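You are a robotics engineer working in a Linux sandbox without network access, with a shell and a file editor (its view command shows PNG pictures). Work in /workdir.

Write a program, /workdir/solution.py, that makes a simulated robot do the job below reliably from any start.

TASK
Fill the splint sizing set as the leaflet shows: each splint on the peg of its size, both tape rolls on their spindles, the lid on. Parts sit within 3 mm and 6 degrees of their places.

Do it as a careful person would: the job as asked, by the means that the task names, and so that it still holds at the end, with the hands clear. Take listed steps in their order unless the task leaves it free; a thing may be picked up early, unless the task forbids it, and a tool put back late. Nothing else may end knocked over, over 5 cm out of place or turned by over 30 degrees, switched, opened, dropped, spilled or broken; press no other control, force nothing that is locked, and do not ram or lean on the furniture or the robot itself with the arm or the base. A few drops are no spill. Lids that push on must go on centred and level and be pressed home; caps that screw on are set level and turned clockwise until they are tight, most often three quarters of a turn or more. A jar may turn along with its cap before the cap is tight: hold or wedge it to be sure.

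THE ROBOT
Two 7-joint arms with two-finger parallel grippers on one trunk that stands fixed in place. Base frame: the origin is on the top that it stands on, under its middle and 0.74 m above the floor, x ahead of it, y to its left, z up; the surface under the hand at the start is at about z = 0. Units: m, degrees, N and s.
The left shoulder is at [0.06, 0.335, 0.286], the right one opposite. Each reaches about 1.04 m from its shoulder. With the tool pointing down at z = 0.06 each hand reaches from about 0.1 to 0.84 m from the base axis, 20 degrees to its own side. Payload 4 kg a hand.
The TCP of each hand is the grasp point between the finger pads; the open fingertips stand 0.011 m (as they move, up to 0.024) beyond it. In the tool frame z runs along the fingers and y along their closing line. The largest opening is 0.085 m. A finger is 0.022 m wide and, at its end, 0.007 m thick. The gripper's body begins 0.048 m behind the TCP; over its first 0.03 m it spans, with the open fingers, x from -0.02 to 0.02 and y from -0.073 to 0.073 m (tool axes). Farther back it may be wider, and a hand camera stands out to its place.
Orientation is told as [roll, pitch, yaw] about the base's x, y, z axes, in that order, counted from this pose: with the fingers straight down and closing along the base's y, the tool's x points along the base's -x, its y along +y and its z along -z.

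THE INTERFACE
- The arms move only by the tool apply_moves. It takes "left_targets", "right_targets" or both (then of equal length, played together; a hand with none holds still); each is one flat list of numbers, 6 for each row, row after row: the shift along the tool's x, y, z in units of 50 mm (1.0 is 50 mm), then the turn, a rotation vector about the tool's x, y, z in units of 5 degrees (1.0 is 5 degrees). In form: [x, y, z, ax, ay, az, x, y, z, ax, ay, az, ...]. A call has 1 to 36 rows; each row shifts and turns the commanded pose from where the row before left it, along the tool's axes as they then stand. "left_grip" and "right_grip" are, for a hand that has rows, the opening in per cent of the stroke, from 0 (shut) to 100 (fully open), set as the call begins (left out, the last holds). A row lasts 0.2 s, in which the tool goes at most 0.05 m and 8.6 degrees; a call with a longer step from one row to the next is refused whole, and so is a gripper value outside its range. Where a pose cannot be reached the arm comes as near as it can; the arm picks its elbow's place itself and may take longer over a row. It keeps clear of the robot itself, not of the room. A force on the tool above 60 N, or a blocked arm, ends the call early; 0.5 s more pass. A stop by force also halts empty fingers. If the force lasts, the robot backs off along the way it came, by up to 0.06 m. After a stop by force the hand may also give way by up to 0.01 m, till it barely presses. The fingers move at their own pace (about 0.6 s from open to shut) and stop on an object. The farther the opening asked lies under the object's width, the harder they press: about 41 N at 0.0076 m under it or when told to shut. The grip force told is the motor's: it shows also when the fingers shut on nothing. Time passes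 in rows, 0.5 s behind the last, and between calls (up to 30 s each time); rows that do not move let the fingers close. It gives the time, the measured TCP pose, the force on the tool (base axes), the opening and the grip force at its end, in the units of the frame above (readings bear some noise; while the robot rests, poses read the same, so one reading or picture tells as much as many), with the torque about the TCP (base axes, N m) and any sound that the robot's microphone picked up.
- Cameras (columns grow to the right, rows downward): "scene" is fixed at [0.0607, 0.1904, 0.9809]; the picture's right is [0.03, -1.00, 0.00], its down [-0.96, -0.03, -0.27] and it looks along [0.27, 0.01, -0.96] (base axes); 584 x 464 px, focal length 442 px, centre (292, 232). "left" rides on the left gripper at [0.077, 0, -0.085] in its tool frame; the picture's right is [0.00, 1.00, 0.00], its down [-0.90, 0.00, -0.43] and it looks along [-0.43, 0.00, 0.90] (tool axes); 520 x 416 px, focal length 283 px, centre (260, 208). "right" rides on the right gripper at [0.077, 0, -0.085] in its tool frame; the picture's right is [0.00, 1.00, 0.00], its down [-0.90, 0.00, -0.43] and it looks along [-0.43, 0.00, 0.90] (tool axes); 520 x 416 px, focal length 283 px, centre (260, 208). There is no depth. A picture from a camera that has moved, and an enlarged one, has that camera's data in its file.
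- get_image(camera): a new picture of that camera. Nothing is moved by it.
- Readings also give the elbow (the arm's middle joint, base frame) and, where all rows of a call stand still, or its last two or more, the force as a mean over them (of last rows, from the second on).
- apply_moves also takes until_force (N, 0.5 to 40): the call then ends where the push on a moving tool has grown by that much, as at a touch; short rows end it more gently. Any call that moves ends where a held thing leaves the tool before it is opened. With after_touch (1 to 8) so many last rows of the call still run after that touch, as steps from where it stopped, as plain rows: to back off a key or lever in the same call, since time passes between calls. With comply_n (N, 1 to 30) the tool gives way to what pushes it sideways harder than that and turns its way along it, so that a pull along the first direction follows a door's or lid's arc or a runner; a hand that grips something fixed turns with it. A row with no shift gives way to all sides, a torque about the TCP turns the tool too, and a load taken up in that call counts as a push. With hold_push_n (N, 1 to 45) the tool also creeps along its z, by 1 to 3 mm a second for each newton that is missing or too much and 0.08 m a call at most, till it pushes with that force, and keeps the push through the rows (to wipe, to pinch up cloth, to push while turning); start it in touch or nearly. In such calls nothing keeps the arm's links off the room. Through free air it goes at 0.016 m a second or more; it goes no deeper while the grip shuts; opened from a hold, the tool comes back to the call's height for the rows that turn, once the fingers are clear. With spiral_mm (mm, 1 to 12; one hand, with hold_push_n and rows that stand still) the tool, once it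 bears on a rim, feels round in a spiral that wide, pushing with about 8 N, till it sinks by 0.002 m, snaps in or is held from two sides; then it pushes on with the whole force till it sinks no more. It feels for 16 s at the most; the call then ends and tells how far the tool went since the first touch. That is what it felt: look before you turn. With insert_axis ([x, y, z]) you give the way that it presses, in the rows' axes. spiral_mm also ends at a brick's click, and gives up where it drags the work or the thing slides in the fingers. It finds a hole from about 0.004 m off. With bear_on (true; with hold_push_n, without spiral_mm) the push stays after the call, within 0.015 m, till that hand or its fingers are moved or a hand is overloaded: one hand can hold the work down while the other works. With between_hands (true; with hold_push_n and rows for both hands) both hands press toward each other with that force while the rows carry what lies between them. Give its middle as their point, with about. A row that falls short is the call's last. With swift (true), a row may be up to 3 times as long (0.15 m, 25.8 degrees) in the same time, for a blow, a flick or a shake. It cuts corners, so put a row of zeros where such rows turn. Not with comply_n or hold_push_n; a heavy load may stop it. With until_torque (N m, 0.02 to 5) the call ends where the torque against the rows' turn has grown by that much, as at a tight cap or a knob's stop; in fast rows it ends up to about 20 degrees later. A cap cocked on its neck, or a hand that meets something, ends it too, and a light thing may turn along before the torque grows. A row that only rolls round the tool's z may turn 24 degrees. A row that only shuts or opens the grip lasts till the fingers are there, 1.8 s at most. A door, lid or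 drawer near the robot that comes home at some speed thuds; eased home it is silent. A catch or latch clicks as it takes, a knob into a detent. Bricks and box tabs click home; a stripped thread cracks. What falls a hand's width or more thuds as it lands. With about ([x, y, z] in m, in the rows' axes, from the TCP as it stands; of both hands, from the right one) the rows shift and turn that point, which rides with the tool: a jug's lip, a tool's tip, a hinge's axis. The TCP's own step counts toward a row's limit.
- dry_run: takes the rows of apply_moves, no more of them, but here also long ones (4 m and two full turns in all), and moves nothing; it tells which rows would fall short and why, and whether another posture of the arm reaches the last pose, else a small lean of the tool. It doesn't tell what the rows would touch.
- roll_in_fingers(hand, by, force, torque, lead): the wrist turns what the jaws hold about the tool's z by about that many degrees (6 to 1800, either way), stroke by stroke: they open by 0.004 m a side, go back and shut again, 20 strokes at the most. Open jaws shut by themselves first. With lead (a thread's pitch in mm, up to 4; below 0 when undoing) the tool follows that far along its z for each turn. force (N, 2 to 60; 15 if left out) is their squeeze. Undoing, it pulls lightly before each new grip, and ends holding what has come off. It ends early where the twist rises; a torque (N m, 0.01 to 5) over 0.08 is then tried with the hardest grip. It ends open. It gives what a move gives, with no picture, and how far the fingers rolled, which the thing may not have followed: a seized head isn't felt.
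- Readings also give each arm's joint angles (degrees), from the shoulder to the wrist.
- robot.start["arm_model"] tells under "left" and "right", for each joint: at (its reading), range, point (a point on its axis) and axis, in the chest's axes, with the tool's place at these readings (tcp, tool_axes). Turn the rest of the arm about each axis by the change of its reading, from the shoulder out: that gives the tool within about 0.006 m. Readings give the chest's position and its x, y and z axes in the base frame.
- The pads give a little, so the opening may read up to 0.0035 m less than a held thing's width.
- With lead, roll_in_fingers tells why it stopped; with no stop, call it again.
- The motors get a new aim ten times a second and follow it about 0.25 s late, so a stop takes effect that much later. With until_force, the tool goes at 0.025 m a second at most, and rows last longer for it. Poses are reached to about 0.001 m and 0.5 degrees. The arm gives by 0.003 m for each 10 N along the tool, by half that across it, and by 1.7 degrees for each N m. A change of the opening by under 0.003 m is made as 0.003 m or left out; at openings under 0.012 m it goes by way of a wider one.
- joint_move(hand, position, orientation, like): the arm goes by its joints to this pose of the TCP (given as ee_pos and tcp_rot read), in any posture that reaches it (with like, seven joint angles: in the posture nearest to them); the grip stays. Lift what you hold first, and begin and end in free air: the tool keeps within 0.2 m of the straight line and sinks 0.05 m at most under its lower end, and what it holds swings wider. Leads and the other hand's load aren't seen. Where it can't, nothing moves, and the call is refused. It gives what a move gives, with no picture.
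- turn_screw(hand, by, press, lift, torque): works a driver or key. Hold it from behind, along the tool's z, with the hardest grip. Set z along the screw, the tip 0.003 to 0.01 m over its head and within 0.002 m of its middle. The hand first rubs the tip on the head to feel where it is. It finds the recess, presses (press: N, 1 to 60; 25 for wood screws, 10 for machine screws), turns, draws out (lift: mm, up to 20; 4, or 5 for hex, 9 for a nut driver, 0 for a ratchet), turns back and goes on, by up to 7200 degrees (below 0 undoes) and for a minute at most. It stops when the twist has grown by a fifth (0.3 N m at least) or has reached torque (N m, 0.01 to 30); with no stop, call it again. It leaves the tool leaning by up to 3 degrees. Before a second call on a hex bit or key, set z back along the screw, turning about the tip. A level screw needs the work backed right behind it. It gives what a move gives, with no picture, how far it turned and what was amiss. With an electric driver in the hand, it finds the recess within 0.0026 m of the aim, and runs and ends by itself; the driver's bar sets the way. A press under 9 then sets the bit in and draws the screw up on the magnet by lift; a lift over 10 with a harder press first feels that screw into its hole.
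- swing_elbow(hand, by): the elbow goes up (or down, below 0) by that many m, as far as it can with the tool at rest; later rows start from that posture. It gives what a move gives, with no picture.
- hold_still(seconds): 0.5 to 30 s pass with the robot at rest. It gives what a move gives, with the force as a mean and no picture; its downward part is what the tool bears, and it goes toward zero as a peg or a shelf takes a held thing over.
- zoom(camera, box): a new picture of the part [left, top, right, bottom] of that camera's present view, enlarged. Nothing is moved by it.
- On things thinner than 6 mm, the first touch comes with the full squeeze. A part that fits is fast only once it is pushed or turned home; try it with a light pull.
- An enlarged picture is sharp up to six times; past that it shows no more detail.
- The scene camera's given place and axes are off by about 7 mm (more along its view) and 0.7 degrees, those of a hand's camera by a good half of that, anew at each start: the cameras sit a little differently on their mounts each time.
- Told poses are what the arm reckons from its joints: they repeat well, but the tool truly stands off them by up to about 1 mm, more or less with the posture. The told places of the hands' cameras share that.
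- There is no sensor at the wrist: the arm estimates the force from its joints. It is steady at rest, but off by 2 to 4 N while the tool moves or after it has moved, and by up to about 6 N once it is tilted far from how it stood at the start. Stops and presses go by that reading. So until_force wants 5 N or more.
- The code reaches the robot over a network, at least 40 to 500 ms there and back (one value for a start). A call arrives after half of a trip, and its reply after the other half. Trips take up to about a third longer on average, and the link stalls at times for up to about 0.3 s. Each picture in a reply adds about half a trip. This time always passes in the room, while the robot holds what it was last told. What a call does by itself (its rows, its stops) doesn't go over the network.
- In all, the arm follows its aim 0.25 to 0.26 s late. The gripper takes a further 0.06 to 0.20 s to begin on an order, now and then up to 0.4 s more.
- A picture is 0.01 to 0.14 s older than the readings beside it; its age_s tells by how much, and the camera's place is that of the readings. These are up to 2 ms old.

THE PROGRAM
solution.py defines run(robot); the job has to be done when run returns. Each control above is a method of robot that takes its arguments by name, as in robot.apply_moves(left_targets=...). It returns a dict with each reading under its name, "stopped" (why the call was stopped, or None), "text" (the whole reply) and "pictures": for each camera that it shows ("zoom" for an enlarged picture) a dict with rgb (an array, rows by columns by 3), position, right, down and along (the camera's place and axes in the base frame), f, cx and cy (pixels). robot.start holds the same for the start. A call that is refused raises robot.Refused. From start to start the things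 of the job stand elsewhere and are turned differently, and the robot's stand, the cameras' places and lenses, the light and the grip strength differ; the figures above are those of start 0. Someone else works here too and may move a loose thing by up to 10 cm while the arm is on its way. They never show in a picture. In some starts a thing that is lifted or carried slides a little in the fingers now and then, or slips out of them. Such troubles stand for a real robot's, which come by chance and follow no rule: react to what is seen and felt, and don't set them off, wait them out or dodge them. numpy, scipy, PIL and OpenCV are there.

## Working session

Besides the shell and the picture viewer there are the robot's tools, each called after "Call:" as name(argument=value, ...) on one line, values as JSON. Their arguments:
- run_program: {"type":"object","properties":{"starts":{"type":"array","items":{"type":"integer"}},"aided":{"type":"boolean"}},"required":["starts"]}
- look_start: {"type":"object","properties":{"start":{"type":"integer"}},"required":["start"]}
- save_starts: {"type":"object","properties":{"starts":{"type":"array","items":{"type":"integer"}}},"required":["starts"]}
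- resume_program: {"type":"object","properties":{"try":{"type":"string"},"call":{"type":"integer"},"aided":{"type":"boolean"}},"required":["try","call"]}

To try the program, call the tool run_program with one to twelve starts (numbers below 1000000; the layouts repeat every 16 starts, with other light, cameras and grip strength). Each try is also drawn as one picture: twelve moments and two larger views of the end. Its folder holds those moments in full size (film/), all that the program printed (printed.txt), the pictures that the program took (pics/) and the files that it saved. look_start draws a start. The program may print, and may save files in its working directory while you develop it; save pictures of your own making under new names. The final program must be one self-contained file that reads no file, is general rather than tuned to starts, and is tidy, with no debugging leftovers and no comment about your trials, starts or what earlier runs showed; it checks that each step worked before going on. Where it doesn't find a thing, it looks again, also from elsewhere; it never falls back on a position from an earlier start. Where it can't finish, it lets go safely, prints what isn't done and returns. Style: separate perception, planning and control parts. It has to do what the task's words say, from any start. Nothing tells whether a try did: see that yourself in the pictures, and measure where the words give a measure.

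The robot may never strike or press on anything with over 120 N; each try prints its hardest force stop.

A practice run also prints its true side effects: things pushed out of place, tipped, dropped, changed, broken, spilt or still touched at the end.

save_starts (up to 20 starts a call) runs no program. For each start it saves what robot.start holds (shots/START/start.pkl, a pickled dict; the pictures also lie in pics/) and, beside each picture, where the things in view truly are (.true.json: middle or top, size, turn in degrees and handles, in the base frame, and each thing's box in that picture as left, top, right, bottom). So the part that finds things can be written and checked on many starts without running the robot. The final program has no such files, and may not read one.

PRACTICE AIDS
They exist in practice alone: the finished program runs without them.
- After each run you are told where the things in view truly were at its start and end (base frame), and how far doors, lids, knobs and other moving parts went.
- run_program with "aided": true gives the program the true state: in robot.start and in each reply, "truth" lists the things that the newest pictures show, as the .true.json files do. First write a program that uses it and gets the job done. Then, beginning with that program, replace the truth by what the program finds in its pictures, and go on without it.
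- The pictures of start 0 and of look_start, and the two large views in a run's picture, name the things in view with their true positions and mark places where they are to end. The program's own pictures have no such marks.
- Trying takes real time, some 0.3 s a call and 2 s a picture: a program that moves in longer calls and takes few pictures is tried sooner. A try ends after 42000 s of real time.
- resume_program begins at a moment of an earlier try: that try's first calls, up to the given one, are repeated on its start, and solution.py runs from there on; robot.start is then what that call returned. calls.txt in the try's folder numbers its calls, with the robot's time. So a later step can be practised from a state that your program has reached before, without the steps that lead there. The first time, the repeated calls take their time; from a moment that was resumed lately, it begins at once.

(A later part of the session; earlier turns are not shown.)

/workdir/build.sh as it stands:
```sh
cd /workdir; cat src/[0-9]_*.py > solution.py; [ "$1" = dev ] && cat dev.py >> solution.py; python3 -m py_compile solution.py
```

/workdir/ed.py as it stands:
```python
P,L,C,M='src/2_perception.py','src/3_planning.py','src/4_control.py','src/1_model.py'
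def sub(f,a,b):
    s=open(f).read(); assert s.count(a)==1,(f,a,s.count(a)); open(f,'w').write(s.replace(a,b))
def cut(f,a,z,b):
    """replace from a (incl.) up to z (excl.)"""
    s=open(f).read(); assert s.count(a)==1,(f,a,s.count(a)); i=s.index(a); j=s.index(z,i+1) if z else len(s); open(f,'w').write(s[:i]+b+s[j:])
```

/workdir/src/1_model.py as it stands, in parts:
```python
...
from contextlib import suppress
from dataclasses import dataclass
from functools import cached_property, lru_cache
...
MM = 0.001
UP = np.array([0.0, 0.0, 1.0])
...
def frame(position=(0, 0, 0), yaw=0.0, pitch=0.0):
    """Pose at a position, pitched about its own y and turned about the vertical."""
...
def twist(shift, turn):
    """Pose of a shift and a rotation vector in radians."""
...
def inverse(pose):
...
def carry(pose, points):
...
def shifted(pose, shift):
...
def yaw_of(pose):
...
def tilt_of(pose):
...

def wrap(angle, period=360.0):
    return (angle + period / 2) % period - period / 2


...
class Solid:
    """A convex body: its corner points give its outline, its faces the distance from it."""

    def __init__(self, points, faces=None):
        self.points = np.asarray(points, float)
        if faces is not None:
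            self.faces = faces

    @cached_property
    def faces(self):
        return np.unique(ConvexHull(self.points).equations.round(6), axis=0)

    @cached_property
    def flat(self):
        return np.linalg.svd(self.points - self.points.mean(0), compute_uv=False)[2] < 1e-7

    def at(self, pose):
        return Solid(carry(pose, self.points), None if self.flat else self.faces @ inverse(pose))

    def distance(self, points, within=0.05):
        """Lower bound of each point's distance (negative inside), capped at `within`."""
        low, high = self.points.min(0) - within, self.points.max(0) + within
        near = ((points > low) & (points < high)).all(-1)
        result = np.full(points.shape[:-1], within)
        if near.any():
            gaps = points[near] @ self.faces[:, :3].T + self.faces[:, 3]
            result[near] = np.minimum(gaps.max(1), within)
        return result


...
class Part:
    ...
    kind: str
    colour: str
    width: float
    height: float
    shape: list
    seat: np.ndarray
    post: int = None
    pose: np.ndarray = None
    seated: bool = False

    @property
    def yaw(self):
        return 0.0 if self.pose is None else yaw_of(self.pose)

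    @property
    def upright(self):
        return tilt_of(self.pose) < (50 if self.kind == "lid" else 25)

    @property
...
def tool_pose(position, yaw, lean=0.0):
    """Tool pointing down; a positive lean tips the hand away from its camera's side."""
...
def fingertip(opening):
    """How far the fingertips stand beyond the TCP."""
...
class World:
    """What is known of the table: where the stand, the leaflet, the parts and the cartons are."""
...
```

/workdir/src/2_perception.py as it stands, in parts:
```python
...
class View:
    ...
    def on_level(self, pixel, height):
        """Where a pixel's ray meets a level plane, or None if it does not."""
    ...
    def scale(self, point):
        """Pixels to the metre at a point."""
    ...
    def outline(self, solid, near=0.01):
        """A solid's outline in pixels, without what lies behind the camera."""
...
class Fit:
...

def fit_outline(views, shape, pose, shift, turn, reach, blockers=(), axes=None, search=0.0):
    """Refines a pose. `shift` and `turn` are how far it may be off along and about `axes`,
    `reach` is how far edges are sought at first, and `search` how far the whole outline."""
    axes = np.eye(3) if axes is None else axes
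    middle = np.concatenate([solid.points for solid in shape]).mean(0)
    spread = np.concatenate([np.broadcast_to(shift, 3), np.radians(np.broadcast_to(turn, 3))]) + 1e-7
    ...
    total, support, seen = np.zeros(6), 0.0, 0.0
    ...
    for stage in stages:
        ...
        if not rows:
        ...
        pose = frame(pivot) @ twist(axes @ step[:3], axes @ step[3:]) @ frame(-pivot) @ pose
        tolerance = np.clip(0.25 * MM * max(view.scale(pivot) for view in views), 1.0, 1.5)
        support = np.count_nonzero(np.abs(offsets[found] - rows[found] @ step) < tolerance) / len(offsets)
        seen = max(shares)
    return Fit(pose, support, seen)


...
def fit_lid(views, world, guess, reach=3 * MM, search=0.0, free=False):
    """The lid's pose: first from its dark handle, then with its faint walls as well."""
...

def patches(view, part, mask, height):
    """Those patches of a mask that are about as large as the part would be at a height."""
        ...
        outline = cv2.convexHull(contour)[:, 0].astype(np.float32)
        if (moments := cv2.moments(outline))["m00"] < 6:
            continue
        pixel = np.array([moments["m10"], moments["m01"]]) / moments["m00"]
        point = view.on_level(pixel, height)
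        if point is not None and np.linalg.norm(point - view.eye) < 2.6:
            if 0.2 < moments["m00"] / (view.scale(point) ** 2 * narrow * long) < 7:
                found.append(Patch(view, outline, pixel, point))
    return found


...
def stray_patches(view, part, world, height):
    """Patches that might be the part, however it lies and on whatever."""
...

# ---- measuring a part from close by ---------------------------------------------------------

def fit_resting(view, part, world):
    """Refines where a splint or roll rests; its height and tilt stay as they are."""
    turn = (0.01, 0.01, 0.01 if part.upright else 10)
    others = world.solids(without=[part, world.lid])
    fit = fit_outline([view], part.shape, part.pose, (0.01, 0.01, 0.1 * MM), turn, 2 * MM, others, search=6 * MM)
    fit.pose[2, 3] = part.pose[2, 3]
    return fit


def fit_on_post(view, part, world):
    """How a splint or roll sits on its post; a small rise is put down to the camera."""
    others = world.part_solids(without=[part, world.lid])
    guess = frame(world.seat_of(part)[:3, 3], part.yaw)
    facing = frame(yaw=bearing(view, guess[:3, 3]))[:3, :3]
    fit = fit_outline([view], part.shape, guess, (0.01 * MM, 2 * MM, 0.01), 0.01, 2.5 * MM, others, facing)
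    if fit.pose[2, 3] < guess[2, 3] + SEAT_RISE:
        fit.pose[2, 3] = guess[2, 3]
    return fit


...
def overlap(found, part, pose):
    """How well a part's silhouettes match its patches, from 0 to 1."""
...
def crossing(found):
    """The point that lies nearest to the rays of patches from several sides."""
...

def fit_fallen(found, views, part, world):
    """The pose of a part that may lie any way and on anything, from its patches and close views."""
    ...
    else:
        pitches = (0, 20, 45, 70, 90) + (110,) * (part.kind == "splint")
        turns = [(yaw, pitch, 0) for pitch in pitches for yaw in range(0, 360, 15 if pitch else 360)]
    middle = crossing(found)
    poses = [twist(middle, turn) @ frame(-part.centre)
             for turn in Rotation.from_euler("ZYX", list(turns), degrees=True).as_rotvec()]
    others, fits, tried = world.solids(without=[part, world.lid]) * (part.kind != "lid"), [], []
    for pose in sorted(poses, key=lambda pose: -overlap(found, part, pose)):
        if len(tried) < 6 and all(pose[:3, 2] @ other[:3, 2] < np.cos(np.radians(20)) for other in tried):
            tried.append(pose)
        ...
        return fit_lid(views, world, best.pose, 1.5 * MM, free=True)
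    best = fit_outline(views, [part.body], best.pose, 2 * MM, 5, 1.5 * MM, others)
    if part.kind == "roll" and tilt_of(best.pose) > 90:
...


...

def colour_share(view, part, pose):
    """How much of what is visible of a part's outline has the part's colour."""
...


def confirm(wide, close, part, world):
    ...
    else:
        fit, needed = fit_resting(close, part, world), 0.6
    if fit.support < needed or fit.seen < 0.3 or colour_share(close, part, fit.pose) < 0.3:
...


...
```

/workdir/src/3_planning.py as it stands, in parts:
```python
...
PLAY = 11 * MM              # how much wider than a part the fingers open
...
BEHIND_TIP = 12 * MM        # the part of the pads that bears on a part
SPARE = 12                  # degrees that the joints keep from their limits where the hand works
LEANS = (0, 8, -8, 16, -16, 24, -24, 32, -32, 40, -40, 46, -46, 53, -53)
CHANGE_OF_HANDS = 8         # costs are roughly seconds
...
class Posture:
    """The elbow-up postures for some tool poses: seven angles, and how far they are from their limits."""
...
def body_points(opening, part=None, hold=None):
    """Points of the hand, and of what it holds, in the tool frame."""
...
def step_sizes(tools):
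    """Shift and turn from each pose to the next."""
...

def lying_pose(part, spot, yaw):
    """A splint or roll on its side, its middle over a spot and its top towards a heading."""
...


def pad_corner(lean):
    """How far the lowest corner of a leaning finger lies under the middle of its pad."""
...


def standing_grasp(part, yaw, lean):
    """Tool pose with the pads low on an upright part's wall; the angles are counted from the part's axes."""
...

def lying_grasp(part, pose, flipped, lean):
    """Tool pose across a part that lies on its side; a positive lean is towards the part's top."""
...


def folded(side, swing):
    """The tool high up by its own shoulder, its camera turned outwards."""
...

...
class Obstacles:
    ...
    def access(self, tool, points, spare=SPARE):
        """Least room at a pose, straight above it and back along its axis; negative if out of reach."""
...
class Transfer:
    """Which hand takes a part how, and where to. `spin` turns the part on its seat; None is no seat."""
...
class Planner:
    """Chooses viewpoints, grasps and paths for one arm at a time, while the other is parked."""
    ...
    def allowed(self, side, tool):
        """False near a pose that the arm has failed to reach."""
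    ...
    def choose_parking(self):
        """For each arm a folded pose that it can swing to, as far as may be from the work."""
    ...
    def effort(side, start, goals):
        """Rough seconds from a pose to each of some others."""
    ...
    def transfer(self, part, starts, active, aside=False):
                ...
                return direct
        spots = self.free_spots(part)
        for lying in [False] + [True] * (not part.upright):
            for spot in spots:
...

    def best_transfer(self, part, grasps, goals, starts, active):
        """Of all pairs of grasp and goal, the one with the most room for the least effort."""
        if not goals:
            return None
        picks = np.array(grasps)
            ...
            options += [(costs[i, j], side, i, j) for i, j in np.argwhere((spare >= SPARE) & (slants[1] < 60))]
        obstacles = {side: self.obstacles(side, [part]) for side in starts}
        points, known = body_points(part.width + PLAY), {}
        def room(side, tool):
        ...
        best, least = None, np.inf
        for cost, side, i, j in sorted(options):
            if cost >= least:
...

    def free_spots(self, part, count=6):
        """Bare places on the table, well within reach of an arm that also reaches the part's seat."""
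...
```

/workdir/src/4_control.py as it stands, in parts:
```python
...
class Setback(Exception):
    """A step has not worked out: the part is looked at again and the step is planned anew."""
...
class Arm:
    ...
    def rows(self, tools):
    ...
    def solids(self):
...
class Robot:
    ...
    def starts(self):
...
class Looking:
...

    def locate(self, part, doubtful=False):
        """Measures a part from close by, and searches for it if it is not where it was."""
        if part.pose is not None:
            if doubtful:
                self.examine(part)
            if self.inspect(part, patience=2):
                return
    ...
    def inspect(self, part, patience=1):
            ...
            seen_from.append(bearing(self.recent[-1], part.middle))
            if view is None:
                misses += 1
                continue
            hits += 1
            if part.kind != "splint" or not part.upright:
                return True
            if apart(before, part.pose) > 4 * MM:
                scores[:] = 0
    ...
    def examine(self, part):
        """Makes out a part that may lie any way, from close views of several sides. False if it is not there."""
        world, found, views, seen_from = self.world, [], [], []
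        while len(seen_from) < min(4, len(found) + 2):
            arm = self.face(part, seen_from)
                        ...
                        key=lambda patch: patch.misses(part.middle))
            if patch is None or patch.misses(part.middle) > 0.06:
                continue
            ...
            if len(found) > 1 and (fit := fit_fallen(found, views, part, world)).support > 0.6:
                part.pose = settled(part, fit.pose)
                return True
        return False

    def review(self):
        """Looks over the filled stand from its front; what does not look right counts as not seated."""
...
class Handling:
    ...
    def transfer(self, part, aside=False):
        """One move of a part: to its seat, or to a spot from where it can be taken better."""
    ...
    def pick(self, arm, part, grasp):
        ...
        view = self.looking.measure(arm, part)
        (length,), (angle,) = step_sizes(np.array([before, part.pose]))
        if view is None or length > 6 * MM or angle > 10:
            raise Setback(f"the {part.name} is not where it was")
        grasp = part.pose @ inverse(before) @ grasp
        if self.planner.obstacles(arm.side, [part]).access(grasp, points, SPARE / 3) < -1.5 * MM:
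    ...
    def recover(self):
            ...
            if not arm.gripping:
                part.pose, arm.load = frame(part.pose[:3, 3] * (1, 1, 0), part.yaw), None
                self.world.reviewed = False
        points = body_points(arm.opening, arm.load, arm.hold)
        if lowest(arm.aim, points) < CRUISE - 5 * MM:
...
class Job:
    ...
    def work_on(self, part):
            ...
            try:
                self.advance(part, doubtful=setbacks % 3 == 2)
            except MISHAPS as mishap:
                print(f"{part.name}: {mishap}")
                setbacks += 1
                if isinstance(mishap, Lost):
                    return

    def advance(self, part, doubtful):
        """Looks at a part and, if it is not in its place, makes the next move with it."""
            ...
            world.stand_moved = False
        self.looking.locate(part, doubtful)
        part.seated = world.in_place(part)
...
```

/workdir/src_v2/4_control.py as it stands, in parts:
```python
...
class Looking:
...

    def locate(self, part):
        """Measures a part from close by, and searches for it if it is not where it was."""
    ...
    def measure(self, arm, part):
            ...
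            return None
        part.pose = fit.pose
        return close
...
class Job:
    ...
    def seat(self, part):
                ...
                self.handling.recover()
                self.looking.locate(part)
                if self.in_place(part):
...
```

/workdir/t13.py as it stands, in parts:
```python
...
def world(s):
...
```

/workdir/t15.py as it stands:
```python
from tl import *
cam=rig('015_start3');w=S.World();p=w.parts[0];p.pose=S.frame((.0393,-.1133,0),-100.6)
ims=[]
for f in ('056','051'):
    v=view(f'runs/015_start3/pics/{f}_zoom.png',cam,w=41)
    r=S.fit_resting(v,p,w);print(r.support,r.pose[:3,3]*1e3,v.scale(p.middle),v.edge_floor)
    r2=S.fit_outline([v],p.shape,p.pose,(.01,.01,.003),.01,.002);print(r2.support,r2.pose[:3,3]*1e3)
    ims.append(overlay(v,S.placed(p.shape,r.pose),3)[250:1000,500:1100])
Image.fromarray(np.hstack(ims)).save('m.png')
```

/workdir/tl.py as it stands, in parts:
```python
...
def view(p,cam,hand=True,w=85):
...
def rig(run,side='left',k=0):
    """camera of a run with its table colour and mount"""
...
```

View /workdir/m.png

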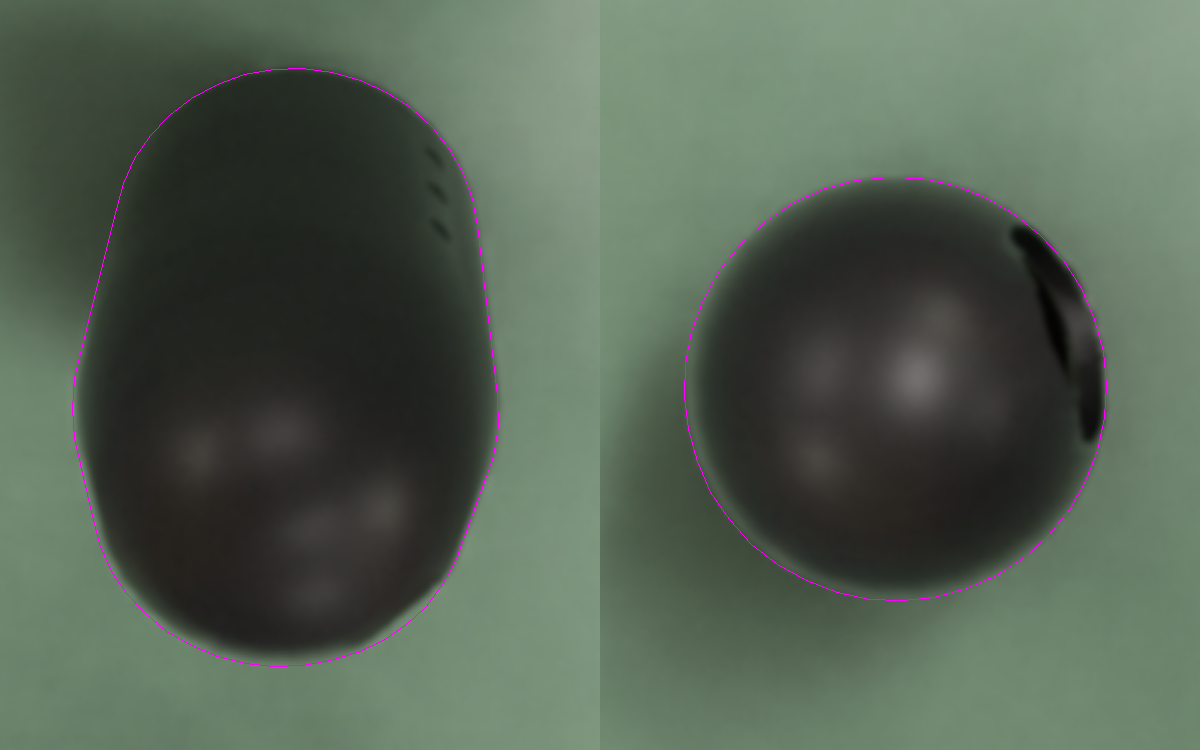

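```bash
cd /workdir; cat > e3.py <<'EOF'
from ed import *
cut(P,'        tolerance = np.clip(0.25 * MM','        seen = max(shares)','''        pixels_per_mm = MM * max(view.scale(pivot) for view in views)
        misses = offsets[found] - rows[found] @ step
        blur = np.clip(np.median(misses) if found.any() else 0, -0.35 * pixels_per_mm, 0.35 * pixels_per_mm)
        support = np.count_nonzero(np.abs(misses - blur) < np.clip(0.25 * pixels_per_mm, 1.0, 1.5)) / len(offsets)
''')
cut(P,'def fit_resting(','def fit_on_post(','''def fit_resting(view, part, world):
    """Refines where a splint or roll rests, at the height and tilt that it has, unless it is on its head."""
    turn = (0.01, 0.01, 10 if 25 < tilt_of(part.pose) < 155 else 0.01)
    others = world.solids(without=[part, world.lid])

    def fit_from(guess):
        fit = fit_outline([view], part.shape, guess, (0.01, 0.01, 0.1 * MM), turn, 2 * MM, others, search=6 * MM)
        fit.pose[2, 3] = guess[2, 3]
        return fit

    fit = fit_from(part.pose)
    if part.kind == "splint" and part.on_table and fit.support < 0.8:
        on_head = fit_from(part.turned_over(part.pose))
        if on_head.support > max(0.8, fit.support + 0.2):
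            return on_head
    return fit


''')
sub(M,'''    @cached_property
    def profile(self):''','''    def turned_over(self, pose):
        return pose @ frame(UP * self.height, pitch=180)

    @cached_property
    def profile(self):''')
sub(P,'''(110,) * (part.kind == "splint")
        turns = [(yaw, pitch, 0) for pitch in pitches for yaw in range(0, 360, 15 if pitch else 360)]''','''(110, 135, 180) * (part.kind == "splint")
        turns = [(yaw, pitch, 0) for pitch in pitches for yaw in range(0, 360, 15 if pitch % 180 else 360)]''')
sub(P,'if len(tried) < 6 and','if len(tried) < 8 and')
cut(P,'''    best = fit_outline(views, [part.body], best.pose, 2 * MM''','def colour_share','''    return fit_outline(views, [part.body], best.pose, 2 * MM, 5, 1.5 * MM, others)


def settled(part, pose):
    """A part that seems to stand nearly flat on the table, on either end, is taken to do so."""
    if tilt_of(pose) > 90:
        over = settled(part, part.turned_over(pose))
        return over if part.kind == "roll" else part.turned_over(over)
    flat = pose[2, 3] < 4 * MM and tilt_of(pose) < (3 if part.kind == "lid" else 12)
    return frame((*pose[:2, 3], 0), yaw_of(pose)) if flat else pose


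''')
# planning
cut(L,'def lying_pose(','def pad_corner','''def rests(part, spot, lying, yaws=range(0, 360, 20)):
    """Poses of a part over a spot: standing, or on its side with its top towards a heading and rolled any way."""
    if not lying:
        return [frame(spot, yaw) for yaw in yaws]
    return [frame((*spot[:2], part.width / 2), yaw, 90) @ frame(-part.centre, spin)
            for yaw in yaws for spin in range(0, 360, 20)]


def slant(tools):
    """How far tools are from pointing straight down."""
    return np.degrees(np.arccos(-tools[..., 2, 2].clip(-1, 1)))


def sets_down_well(tools):
    """Whether tools point far enough down, with their two fingers at one height."""
    return (slant(tools) < 60) & (np.abs(tools[..., 2, 1]) < 0.18)


''')
cut(L,'def lying_grasp(','def folded(','''def lying_grasp(part, pose, flipped, lean, spin=0):
    """Tool pose across a part that is not upright; a positive lean is towards the part's top."""
    point = (max(4 * MM + pad_corner(lean), 0.4 * part.height), 0,
             max(0.0, 2.5 * MM + pad_corner(lean) - part.width / 2))
    tool = tool_pose(point, 180, -lean) if flipped else tool_pose(point, 0, lean)
    axis = frame(pose[:3, 3], np.degrees(np.arctan2(pose[1, 2], pose[0, 2])), tilt_of(pose))
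    return axis @ frame(yaw=spin, pitch=-90) @ tool @ frame(UP * (BEHIND_TIP - fingertip(part.width)))


''')
cut(L,'        spots = self.free_spots(part)\n','    def best_transfer','''        spots, grasps = self.free_spots(part), self.grasps(part, LEANS)
        for lying in [False] * (tilt_of(part.pose) < 120) + [True] * (not part.upright):
            for spot in spots:
                yaws = [yaw for yaw in range(0, 360, 20) if not lying or self.can_stand_up(part, spot, yaw)]
                goals = [(pose, None) for pose in rests(part, spot, lying, yaws)]
                if relay := self.best_transfer(part, grasps, goals, starts, active):
                    return relay
        return None

    @staticmethod
    def grasps(part, leans):
        if part.kind == "lid":
            return [standing_grasp(part, yaw, lean) for lean in leans[:7] for yaw in (0, 180)]
        if part.upright:
            return [standing_grasp(part, yaw, lean) for lean in leans[:11] for yaw in range(0, 360, 6)]
        spins = range(0, 360, 20 if tilt_of(part.pose) > 150 else 360)
        tools = [lying_grasp(part, part.pose, flipped, lean, spin)
                 for lean in leans for flipped in (False, True) for spin in spins]
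        return [tool for tool in tools if slant(tool) < 60]

    def can_stand_up(self, part, spot, yaw):
        """Whether an arm could take a part that lay like this in the way that stands it up."""
        pose, points = rests(part, spot, True, [yaw])[0], body_points(part.width + PLAY)
        return any(self.obstacles(side, [part]).access(lying_grasp(part, pose, flipped, 46), points) > 3 * MM
                   for side in SIDES for flipped in (False, True))

''')
cut(L,'        if not goals:\n','        obstacles = {side: self.obstacles(side, [part]) for side in starts}','''        if not grasps or not goals:
            return None
        picks = np.array(grasps)
        puts = np.array([goal for goal, _ in goals])[None] @ (inverse(part.pose) @ picks)[:, None]
        of_grasp, of_goal = np.nonzero(sets_down_well(puts))
        if not len(puts := puts[of_grasp, of_goal]):
            return None
        leaning = sum(0.4 * np.maximum(angle, 2 * angle - 45) for angle in (slant(picks)[of_grasp], slant(puts)))
        options = []
        for side, start in starts.items():
            before, after = Posture(side, picks), Posture(side, puts)
            spare = np.minimum(before.spare[of_grasp], after.spare)
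            costs = (self.effort(side, start, picks)[of_grasp] + CHANGE_OF_HANDS * (side != active) + leaning
                     + np.abs(after.angles - before.angles[of_grasp]).max(1) / 40 + 0.2 * np.maximum(0, 25 - spare))
            options += [(costs[k], side, k) for k in np.flatnonzero(spare >= SPARE)]
''')
cut(L,'        for cost, side, i, j in sorted(options):','    def free_spots','''        for cost, side, k in sorted(options):
            if cost >= least:
                break
            if (first := room(side, picks[of_grasp[k]])) > 0 and (second := room(side, puts[k])) > 0:
                cost += sum(14 * max(0, 1 - gap / (5 * MM)) for gap in (first, second))
                if cost < least:
                    best, least = Transfer(side, picks[of_grasp[k]], *goals[of_goal[k]]), cost
        return best

    def set_down(self, side, start, part, hold):
        """A pose on the table where a hand can leave the part that it holds, or None."""
        obstacles, points = self.obstacles(side, [part]), body_points(part.width + PLAY)
        for lying, spot in itertools.product([False] + [True] * (part.kind != "lid"), self.free_spots(part, 20)):
            goals = np.array(rests(part, spot, lying))
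            tools = goals @ inverse(hold)
            for k in np.argsort(self.effort(side, start, tools)):
                if sets_down_well(tools[k]) and self.allowed(side, tools[k]) and obstacles.access(tools[k], points) > 0:
                    return goals[k]
        return None

''')
sub(C,'''        world, found, views, seen_from = self.world, [], [], []
''','''        world, last, found, views, seen_from = self.world, part.pose, [], [], []
''')
sub(C,'''                part.pose = settled(part, fit.pose)
                return True
        return False
''','''                part.pose = settled(part, fit.pose)
                return True
        part.pose = last
        return False
''')
EOF
python3 e3.py; sh build.sh; python3 t15.py; cat > t16.py <<'EOF'
from tl import *
import itertools
np.set_printoptions(precision=1)
cam=rig('015_start5');w=S.World();p=w.parts[2];d='runs/015_start5/pics/'
for f in ('162','168','173','178','180'):
    p.pose=S.frame((.281,.421,0),26)
    v=view(d+f+'_zoom.png',cam,w=38 if f=='162' else 60)
    r=S.fit_resting(v,p,w);up=S.fit_outline([v],p.shape,p.pose,(.01,.01,.0001),.01,.002,search=.006)
    print(f,r.support,r.pose[:3,3]*1e3,S.tilt_of(r.pose),'upright',up.support)
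W=[view(d+f+'_left.png',cam,w=60) for f in ('177','179')];Z=[view(d+f+'_zoom.png',cam,w=60) for f in ('178','180')]
F=[min(S.stray_patches(v,p,w,.025),key=lambda q:q.misses(p.middle)) for v in W]
r=S.fit_fallen(F,Z,p,w);print(r.support,r.pose[:3,3]*1e3,S.tilt_of(r.pose),S.settled(p,r.pose)[:3,3]*1e3)
import t13
for s in (5,0,3,9):
  w=t13.world(s);P=S.Planner(w);P.choose_parking();starts=dict(P.parking);act='left'
  for p in (w.parts[2],w.parts[7],w.parts[8]):
    p.pose=p.turned_over(p.pose) if p.kind=='splint' else S.rests(p,p.pose[:3,3],True,[40])[3]
    for k in range(5):
        t=time.time();tr=P.transfer(p,starts,act)
        if tr is None: print(s,p.colour,'NONE');break
        put=tr.goal@S.inverse(p.pose)@tr.grasp
        sd=P.set_down(tr.side,tr.grasp,p,S.inverse(tr.grasp)@p.pose)
        print(s,p.colour,tr.side,f'slant {S.slant(tr.grasp):.0f}->{S.slant(put):.0f} goal {tr.goal[:3,3]*1e3} tilt {S.tilt_of(tr.goal):.0f} spin {tr.spin} {time.time()-t:.1f}s setdown',None if sd is None else round(S.tilt_of(sd)))
        p.pose=tr.goal;act=tr.side
        if tr.spin is not None: p.seated=True;break
EOF
python3 t16.py
```

```text
0.5727272727272728 [  40.0851 -111.6663    0.    ] 4610.729836541832 1.5
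0.8899082568807339 [  39.5924 -111.1696   -2.2272]
0.8202247191011236 [  39.8234 -113.4315    0.    ] 4583.905521809269 1.5
1.0 [  39.6768 -113.4257   -5.5618]
162 0.975609756097561 [280.7 420.9  50. ] 179.999785478434 upright 0.7297297297297297
168 1.0 [281.4 420.5  50. ] 179.9997543356274 upright 0.47191011235955055
173 1.0 [281.3 420.5  50. ] 179.9998254121613 upright 0.47761194029850745
178 0.958904109589041 [280.4 422.6  50. ] 179.99964991116002 upright 0.4714285714285714
180 0.9139784946236559 [280.4 422.6  50. ] 179.99946044072342 upright 0.5
0.9461538461538461 [257.9 417.8 -22.4] 18.357922365118114 [257.9 417.8 -22.4]Traceback (most recent call last):
  File "/workdir/t16.py", line 19, in <module>
    t=time.time();tr=P.transfer(p,starts,act)
                     ~~~~~~~~~~^^^^^^^^^^^^^^
  File "/workdir/solution.py", line 1435, in transfer
    for lying in [False] * (tilt_of(part.pose) < 120) + [True] * (not part.upright):
                 ~~~~~~~~^~~~~~~~~~~~~~~~~~~~~~~~~~~~
TypeError: can't multiply sequence by non-int of type 'numpy.bool'
```

```bash
cd /workdir; cat > e4.py <<'EOF'
from ed import *
cut(P,'        pixels_per_mm = MM','        seen = max(shares)','''        near = np.clip(slack * max(view.scale(pivot) for view in views), 1.0, 6 * slack / MM)
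        support = np.count_nonzero(np.abs(offsets[found] - rows[found] @ step) < near) / len(offsets)
''')
sub(P,'''blockers=(), axes=None, search=0.0):
    """Refines a pose. `shift` and `turn` are how far it may be off along and about `axes`,
    `reach` is how far edges are sought at first, and `search` how far the whole outline."""''','''blockers=(), axes=None, search=0.0, slack=0.25 * MM):
    """Refines a pose. `shift` and `turn` are how far it may be off along and about `axes`,
    `reach` is how far edges are sought at first, and `search` how far the whole outline.
    The fit's support is the share of the outline that has an edge within `slack`."""''')
sub(P,'''        fit = fit_outline([view], part.shape, guess, (0.01, 0.01, 0.1 * MM), turn, 2 * MM, others, search=6 * MM)
''','''        fit = fit_outline([view], part.shape, guess, (0.01, 0.01, 0.1 * MM), turn, 2 * MM, others,
                          search=6 * MM, slack=SOFT_EDGE)
''')
sub(P,'''    fit = fit_outline([view], part.shape, guess, (0.01 * MM, 2 * MM, 0.01), 0.01, 2.5 * MM, others, facing)
''','''    fit = fit_outline([view], part.shape, guess, (0.01 * MM, 2 * MM, 0.01), 0.01, 2.5 * MM, others, facing,
                      slack=SOFT_EDGE)
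''')
sub(P,'''2 * MM, 5, 1.5 * MM, others)''','''2 * MM, 5, 1.5 * MM, others, slack=SOFT_EDGE)''')
sub(P,'''# ---- measuring a part from close by ---------------------------------------------------------
''','''# ---- measuring a part from close by ---------------------------------------------------------

SOFT_EDGE = 0.4 * MM        # the sheen on a round wall blurs its outline

''')
sub(P,'part.on_table and fit.support < 0.8:','part.on_table and fit.support < 0.85:')
sub(P,'on_head.support > max(0.8, fit.support + 0.2)','on_head.support > max(0.8, fit.support + 0.15)')
sub(M,'return tilt_of(self.pose) < (50 if self.kind == "lid" else 25)','return bool(tilt_of(self.pose) < (50 if self.kind == "lid" else 25))')
sub(L,'for lying in [False] * (tilt_of(part.pose) < 120) + [True] * (not part.upright):','for lying in [False] if part.upright else [False, True]:')
sub(M,'return bool(tilt_of(self.pose) < (50 if self.kind == "lid" else 25))','return tilt_of(self.pose) < (50 if self.kind == "lid" else 25)')
EOF
python3 e4.py; sh build.sh; python3 t15.py; sed -i "s/for f in ('177','179')/for f in ('172','179')/; s/for f in ('178','180')\]/for f in ('173','180')]/" t16.py; grep -n "position" -A4 runs/015_start5/pics/1{72,77,79}_left.json | tr -d '\n ' ; python3 t16.py
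```

```text
0.6 [  40.0851 -111.6663    0.    ] 4610.729836541832 1.5
0.8899082568807339 [  39.5924 -111.1696   -2.2272]
0.8764044943820225 [  39.8234 -113.4315    0.    ] 4583.905521809269 1.5
1.0 [  39.6768 -113.4257   -5.5618]
runs/015_start5/pics/172_left.json:1:{"position":[0.2639,0.3697,0.2577],"right":[-0.9658,0.2593,-0.0014],"down":[0.2441,0.9109,0.3327],"along":[0.0875,0.321,-0.943],"f":283.0,"cx":260.0,"cy":208.0,"age_s":0.109}--runs/015_start5/pics/177_left.json:1:{"position":[0.3416,0.4411,0.2571],"right":[0.2611,-0.9653,0.0025],"down":[-0.9102,-0.2454,0.3337],"along":[-0.3215,-0.0893,-0.9427],"f":283.0,"cx":260.0,"cy":208.0,"age_s":0.093}--runs/015_start5/pics/179_left.json:1:{"position":[0.3416,0.4411,0.2571],"right":[0.2609,-0.9654,0.0025],"down":[-0.9101,-0.2451,0.3339],"along":[-0.3218,-0.0893,-0.9426],"f":283.0,"cx":260.0,"cy":208.0,"age_s":0.083}162 1.0 [280.7 420.9  50. ] 179.999785478434 upright 0.7297297297297297
168 1.0 [281.4 420.5  50. ] 179.9997543356274 upright 0.48314606741573035
173 1.0 [281.3 420.5  50. ] 179.9998254121613 upright 0.4626865671641791
178 0.9726027397260274 [280.4 422.6  50. ] 179.99964991116002 upright 0.4142857142857143
180 0.978494623655914 [280.4 422.6  50. ] 179.99946044072342 upright 0.4772727272727273
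0.76875 [278.3 421.8   8.7] 3.6414883138532157 [278.3 421.8   8.7]
5 blue left slant 50->40 goal [206.5 -68.5  13.3] tilt 90 spin None 0.4s setdown 90
5 blue left slant 46->44 goal [ 230. -120.    0.] tilt 0 spin None 0.0s setdown 0
5 blue left slant 0->0 goal [430.8 236.4  22. ] tilt 0 spin 0 0.1s setdown 0
5 white left slant 50->40 goal [211.6 -66.7   9.3] tilt 90 spin None 0.5s setdown 90
5 white left slant 46->44 goal [ 230. -120.    0.] tilt 0 spin None 0.1s setdown 0
5 white left slant 0->0 goal [422.3 309.9  22. ] tilt 0 spin 0 0.1s setdown 0
5 tape left slant 0->0 goal [652.2 317.7  22. ] tilt 90 spin None 0.3s setdown 90
5 tape left slant 46->44 goal [650. 390.   0.] tilt 0 spin None 0.0s setdown 0
5 tape left slant 0->0 goal [324.7 131.7  22. ] tilt 0 spin 204 0.2s setdown 0
0 blue right slant 37->53 goal [384.3 425.4  13.3] tilt 90 spin None 1.4s setdown 90
0 blue left slant 46->44 goal [500. 570.   0.] tilt 0 spin None 0.0s setdown 0
0 blue left slant 0->0 goal [432.9 238.1  22. ] tilt 0 spin 0 0.1s setdown 0
0 white left slant 44->46 goal [593.4 340.7   9.3] tilt 90 spin None 0.4s setdown 90
0 white left slant 46->44 goal [650. 360.   0.] tilt 0 spin None 0.1s setdown 0
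0 white left slant 0->0 goal [429.6 312.   22. ] tilt 0 spin 0 0.1s setdown 0
0 tape left slant 0->0 goal [566.2 559.2  22. ] tilt 90 spin None 0.3s setdown 90
0 tape left slant 46->44 goal [620. 390.   0.] tilt 0 spin None 0.0s setdown 0
0 tape left slant 0->0 goal [319.8 141.1  22. ] tilt 0 spin 210 0.2s setdown 0
3 blue left slant 44->46 goal [ 482.5 -248.4   13.3] tilt 90 spin None 0.4s setdown 90
3 blue right slant 46->44 goal [ 470. -330.    0.] tilt 0 spin None 0.0s setdown 0
3 blue right slant 0->0 goal [193.5   4.1  22. ] tilt 0 spin 0 0.1s setdown 0
3 white right slant 50->40 goal [ 503.4 -190.7    9.3] tilt 90 spin None 0.7s setdown 90
3 white right slant 46->44 goal [ 500. -270.    0.] tilt 0 spin None 0.0s setdown 0
3 white right slant 0->0 goal [120.3  -6.9  22. ] tilt 0 spin 0 0.1s setdown 0
3 tape right slant 40->50 goal [ 500. -210.    0.] tilt 0 spin None 0.1s setdown 0
3 tape right slant 0->0 goal [301.8 -98.2  22. ] tilt 0 spin 24 0.2s setdown 0
9 blue left slant 50->40 goal [176.5 -98.5  13.3] tilt 90 spin None 0.5s setdown 90
9 blue left slant 46->44 goal [ 170. -150.    0.] tilt 0 spin None 0.1s setdown 0
9 blue left slant 8->8 goal [273.7 377.3  22. ] tilt 0 spin 0 0.1s setdown 0
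9 white left slant 44->46 goal [533.4 400.7   9.3] tilt 90 spin None 1.5s setdown 90
9 white left slant 53->37 goal [200.   0.   0.] tilt 0 spin None 0.2s setdown 0
9 white right slant 8->8 goal [200.  384.3  22. ] tilt 0 spin 0 0.2s setdown 0
9 tape left slant 32->58 goal [560. 390.   0.] tilt 0 spin None 0.1s setdown 0
9 tape left slant 8->8 goal [354.  251.8  22. ] tilt 0 spin 132 0.2s setdown 0
```

```bash
cd /workdir; cat > t17.py <<'EOF'
from tl import *
np.set_printoptions(precision=1)
cam=rig('015_start5');w=S.World();p=w.parts[2];d='runs/015_start5/pics/';p.pose=S.frame((.281,.421,0),26)
W=[view(d+f+'_left.png',cam,w=60) for f in ('172','179')];Z=[view(d+f+'_zoom.png',cam,w=60) for f in ('173','180')]
F=[min(S.stray_patches(v,p,w,.025),key=lambda q:q.misses(p.middle)) for v in W]
print(S.crossing(F)*1e3)
fo=S.fit_outline
def g(v,sh,pose,*a,**k):
    r=fo(v,sh,pose,*a,**k);print(f'{S.tilt_of(pose):.0f} ov {S.overlap(F,p,pose):.2f} -> {S.tilt_of(r.pose):.0f} {S.carry(r.pose,p.centre)*1e3} {r.support:.2f}');return r
S.fit_outline=g
r=S.fit_fallen(F,Z,p,w)
EOF
python3 t17.py
```

```text
[280.8 421.4  41.7]
0 ov 0.73 -> 4 [279.9 422.3  33.8] 0.60
20 ov 0.70 -> 17 [277.2 421.5  32.1] 0.47
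20 ov 0.68 -> 12 [280.4 423.8  35.1] 0.47
180 ov 0.64 -> 174 [279.  422.9  39. ] 0.32
20 ov 0.60 -> 14 [281. 419.  34.] 0.50
20 ov 0.60 -> 3 [279.9 421.6  36.3] 0.59
45 ov 0.52 -> 47 [276.6 423.   33.2] 0.33
45 ov 0.52 -> 39 [281.7 421.2  45.3] 0.30
4 ov 0.74 -> 4 [279.8 422.3  33.7] 0.77
```

```bash
cd /workdir; cat > e5.py <<'EOF'
from ed import *
sub(P,'''def fit_fallen(''','''def aligned(found, part, pose):
    """Shifts a pose until the middles of the part's silhouettes lie on those of its patches."""
    body = Solid(carry(pose, part.body.points))
    expected = [replace(patch, pixel=centroid(patch.view.outline(body))) for patch in found]
    return shifted(pose, crossing(found) - crossing(expected))


def fit_fallen(''')
sub(P,'''    poses = [twist(middle, turn) @ frame(-part.centre)
''','''    poses = [aligned(found, part, twist(middle, turn) @ frame(-part.centre))
''')
sub(P,'''        if (moments := cv2.moments(outline))["m00"] < 6:
            continue
        pixel = np.array([moments["m10"], moments["m01"]]) / moments["m00"]
        point = view.on_level(pixel, height)
        if point is not None and np.linalg.norm(point - view.eye) < 2.6:
            if 0.2 < moments["m00"] / (view.scale(point) ** 2 * narrow * long) < 7:
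''','''        if (area := cv2.contourArea(outline)) < 6:
            continue
        point = view.on_level(pixel := centroid(outline), height)
        if point is not None and np.linalg.norm(point - view.eye) < 2.6:
            if 0.2 < area / (view.scale(point) ** 2 * narrow * long) < 7:
''')
sub(P,'''def patches(view''','''def centroid(outline):
    moments = cv2.moments(outline)
    return np.array([moments["m10"], moments["m01"]]) / max(moments["m00"], 1e-9)


def patches(view''')
sub(M,'from dataclasses import dataclass','from dataclasses import dataclass, replace')
sub(P,'fit_resting(close, part, world), 0.6','fit_resting(close, part, world), 0.5')
sub(C,'''        (length,), (angle,) = step_sizes(np.array([before, part.pose]))
        if view is None or length > 6 * MM or angle > 10:
            raise Setback(f"the {part.name} is not where it was")
''','''        if view is None:
            self.planner.refused.append((arm.side, grasp))
            raise Setback(f"the {part.name} does not show where it was")
        (length,), (angle,) = step_sizes(np.array([before, part.pose]))
        if length > 6 * MM or angle > 10:
            raise Setback(f"the {part.name} has been moved")
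''')
sub(C,'''                part.pose, arm.load = frame(part.pose[:3, 3] * (1, 1, 0), part.yaw), None
                self.world.reviewed = False
''','''                part.pose, arm.load = frame(part.pose[:3, 3] * (1, 1, 0), part.yaw), None
                part.doubtful, self.world.reviewed = True, False
''')
sub(M,'''    seated: bool = False
''','''    seated: bool = False
    doubtful: bool = False
''')
sub(C,'''    def locate(self, part, doubtful=False):''','''    def locate(self, part):''')
sub(C,'''            if doubtful:
                self.examine(part)
''','''            if part.doubtful:
                part.doubtful = False
                self.examine(part)
''')
sub(C,'''self.advance(part, doubtful=setbacks % 3 == 2)''','''self.advance(part)''')
sub(C,'''                setbacks += 1
''','''                setbacks += 1
                part.doubtful |= setbacks % 3 == 0
''')
sub(C,'def advance(self, part, doubtful):','def advance(self, part):')
sub(C,'self.looking.locate(part, doubtful)','self.looking.locate(part)')
sub(C,'patch.misses(part.middle) > 0.06:','patch.misses(part.middle) > (0.05 if found else 0.13):')
EOF
python3 e5.py; sh build.sh; python3 t17.py; python3 t14.py 1 | tail -6
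```

```text
[280.8 421.4  41.7]
180 ov 0.74 -> 178 [279.2 422.1  18.5] 0.58
0 ov 0.72 -> 4 [279.8 422.3  33.7] 0.59
20 ov 0.69 -> 23 [281.4 423.2  42.5] 0.35
20 ov 0.67 -> 8 [280.6 419.4  42.2] 0.42
20 ov 0.59 -> 12 [280.9 419.6  34.1] 0.52
20 ov 0.59 -> 6 [278.  421.4  41.8] 0.39
45 ov 0.51 -> 36 [284.1 422.4  44.5] 0.31
135 ov 0.51 -> 132 [277.9 426.4  34.7] 0.25
4 ov 0.74 -> 4 [279.8 422.3  33.6] 0.74
470 474 [319.2  31.3  68.2] [119.8  -0.9  22.7] 22.7 0.87 0.5
470 479 [318.6  32.   69. ] [119.8  -1.   22.8] 22.9 0.88 0.4
470 483 [320.2  30.9  66.1] [119.6  -0.2  22.3] 22.3 0.67 0.4
474 479 [317.9  31.5  65.1] [119.7   0.3  22.6] 22.6 1.0 0.4
474 483 [318.8  32.4  68.9] [119.6  -0.   22.9] 22.9 0.74 0.4
479 483 [321.4  32.5  69.8] [119.7   1.2  19.1] 19.2 0.74 0.4
```

```bash
cd /workdir; cat > e6.py <<'EOF'
from ed import *
cut(P,'def fit_fallen(','def colour_share','''def settled(part, pose):
    """A part that seems to rest on the table, on an end or on its side, is taken to do just that."""
    if part.kind == "lid":
        return frame((*pose[:2, 3], 0), yaw_of(pose)) if pose[2, 3] < 4 * MM and tilt_of(pose) < 3 else pose
    if part.kind == "roll" and tilt_of(pose) > 100:
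        pose = part.turned_over(pose)
    tilt, (x, y, z) = 90 * round(tilt_of(pose) / 90), carry(pose, part.centre)
    height = (part.width if tilt == 90 else part.height) / 2
    if abs(tilt_of(pose) - tilt) > 15 or z > height + 8 * MM:
        return pose
    return frame((x, y, height), heading_of(pose), tilt) @ frame(-part.centre)


def fit_fallen(found, views, part, world):
    """The pose of a part that may lie any way and on anything, from its patches and close views."""
    if part.kind == "lid":
        turns = itertools.product(range(0, 180, 10), range(-30, 31, 15), range(-30, 31, 15))
    else:
        pitches = (0, 20, 45, 70, 90) + (110, 135, 180) * (part.kind == "splint")
        turns = [(yaw, pitch, 0) for pitch in pitches for yaw in range(0, 360, 15 if pitch % 180 else 360)]
    poses = [aligned(found, part, twist(crossing(found), turn) @ frame(-part.centre))
             for turn in Rotation.from_euler("ZYX", list(turns), degrees=True).as_rotvec()]
    others, fits, tried = world.solids(without=[part, world.lid]) * (part.kind != "lid"), [], []
    for pose in sorted(poses, key=lambda pose: -overlap(found, part, pose)):
        if len(tried) < 8 and all(pose[:3, 2] @ other[:3, 2] < np.cos(np.radians(20)) for other in tried):
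            tried.append(pose)
            pose = fit_outline(views, [part.body], pose, 5 * MM, 15, 4 * MM, others).pose
            if part.kind == "lid":
                pose = fit_lid(views, world, pose, 1.5 * MM, free=True).pose
            pose = settled(part, pose)
            singly = [fit_outline([view], [part.body], pose, (3 * MM, 3 * MM, 0.1 * MM), 0.01, 2 * MM, others,
                                  search=3 * MM, slack=SOFT_EDGE) for view in views]
            fits.append(Fit(pose, np.mean([fit.support for fit in singly]), max(fit.seen for fit in singly)))
    return max(fits, key=lambda fit: fit.support)


''')
sub(M,'''def wrap(angle''','''def heading_of(pose):
    """The way in which a tilted pose's z leans."""
    return np.degrees(np.arctan2(pose[1, 2], pose[0, 2]))


def wrap(angle''')
sub(L,'np.degrees(np.arctan2(pose[1, 2], pose[0, 2])), tilt_of(pose))','heading_of(pose), tilt_of(pose))')
sub(C,'part.pose = settled(part, fit.pose)','part.pose = fit.pose')
EOF
python3 e6.py; sh build.sh; sed -i 's/^r=S.fit_fallen.*/r=S.fit_fallen(F,Z,p,w);print(r.support,S.tilt_of(r.pose),r.pose[:3,3]*1e3)/' t17.py; python3 t17.py | tail -1; python3 t14.py 1 | tail -6
```

```text
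0.989247311827957 180.0 [279.2 422.1  50. ]
470 474 [319.2  31.3  68.2] [119.8  -0.9  22.7] 22.7 0.93 1.2
470 479 [318.6  32.   69. ] [119.8  -1.   22.8] 22.9 0.83 1.1
470 483 [320.2  30.9  66.1] [119.6  -0.2  22.3] 22.3 0.98 1.1
474 479 [317.9  31.5  65.1] [119.7   0.3  22.6] 22.6 1.0 1.1
474 483 [318.8  32.4  68.9] [119.6  -0.   22.9] 22.9 0.83 1.1
479 483 [321.4  32.5  69.8] [119.7   1.2  19.1] 19.2 0.91 1.2
```

```bash
cd /workdir; sh build.sh dev; cp -r src src_v3
```

```text
(no output)
```

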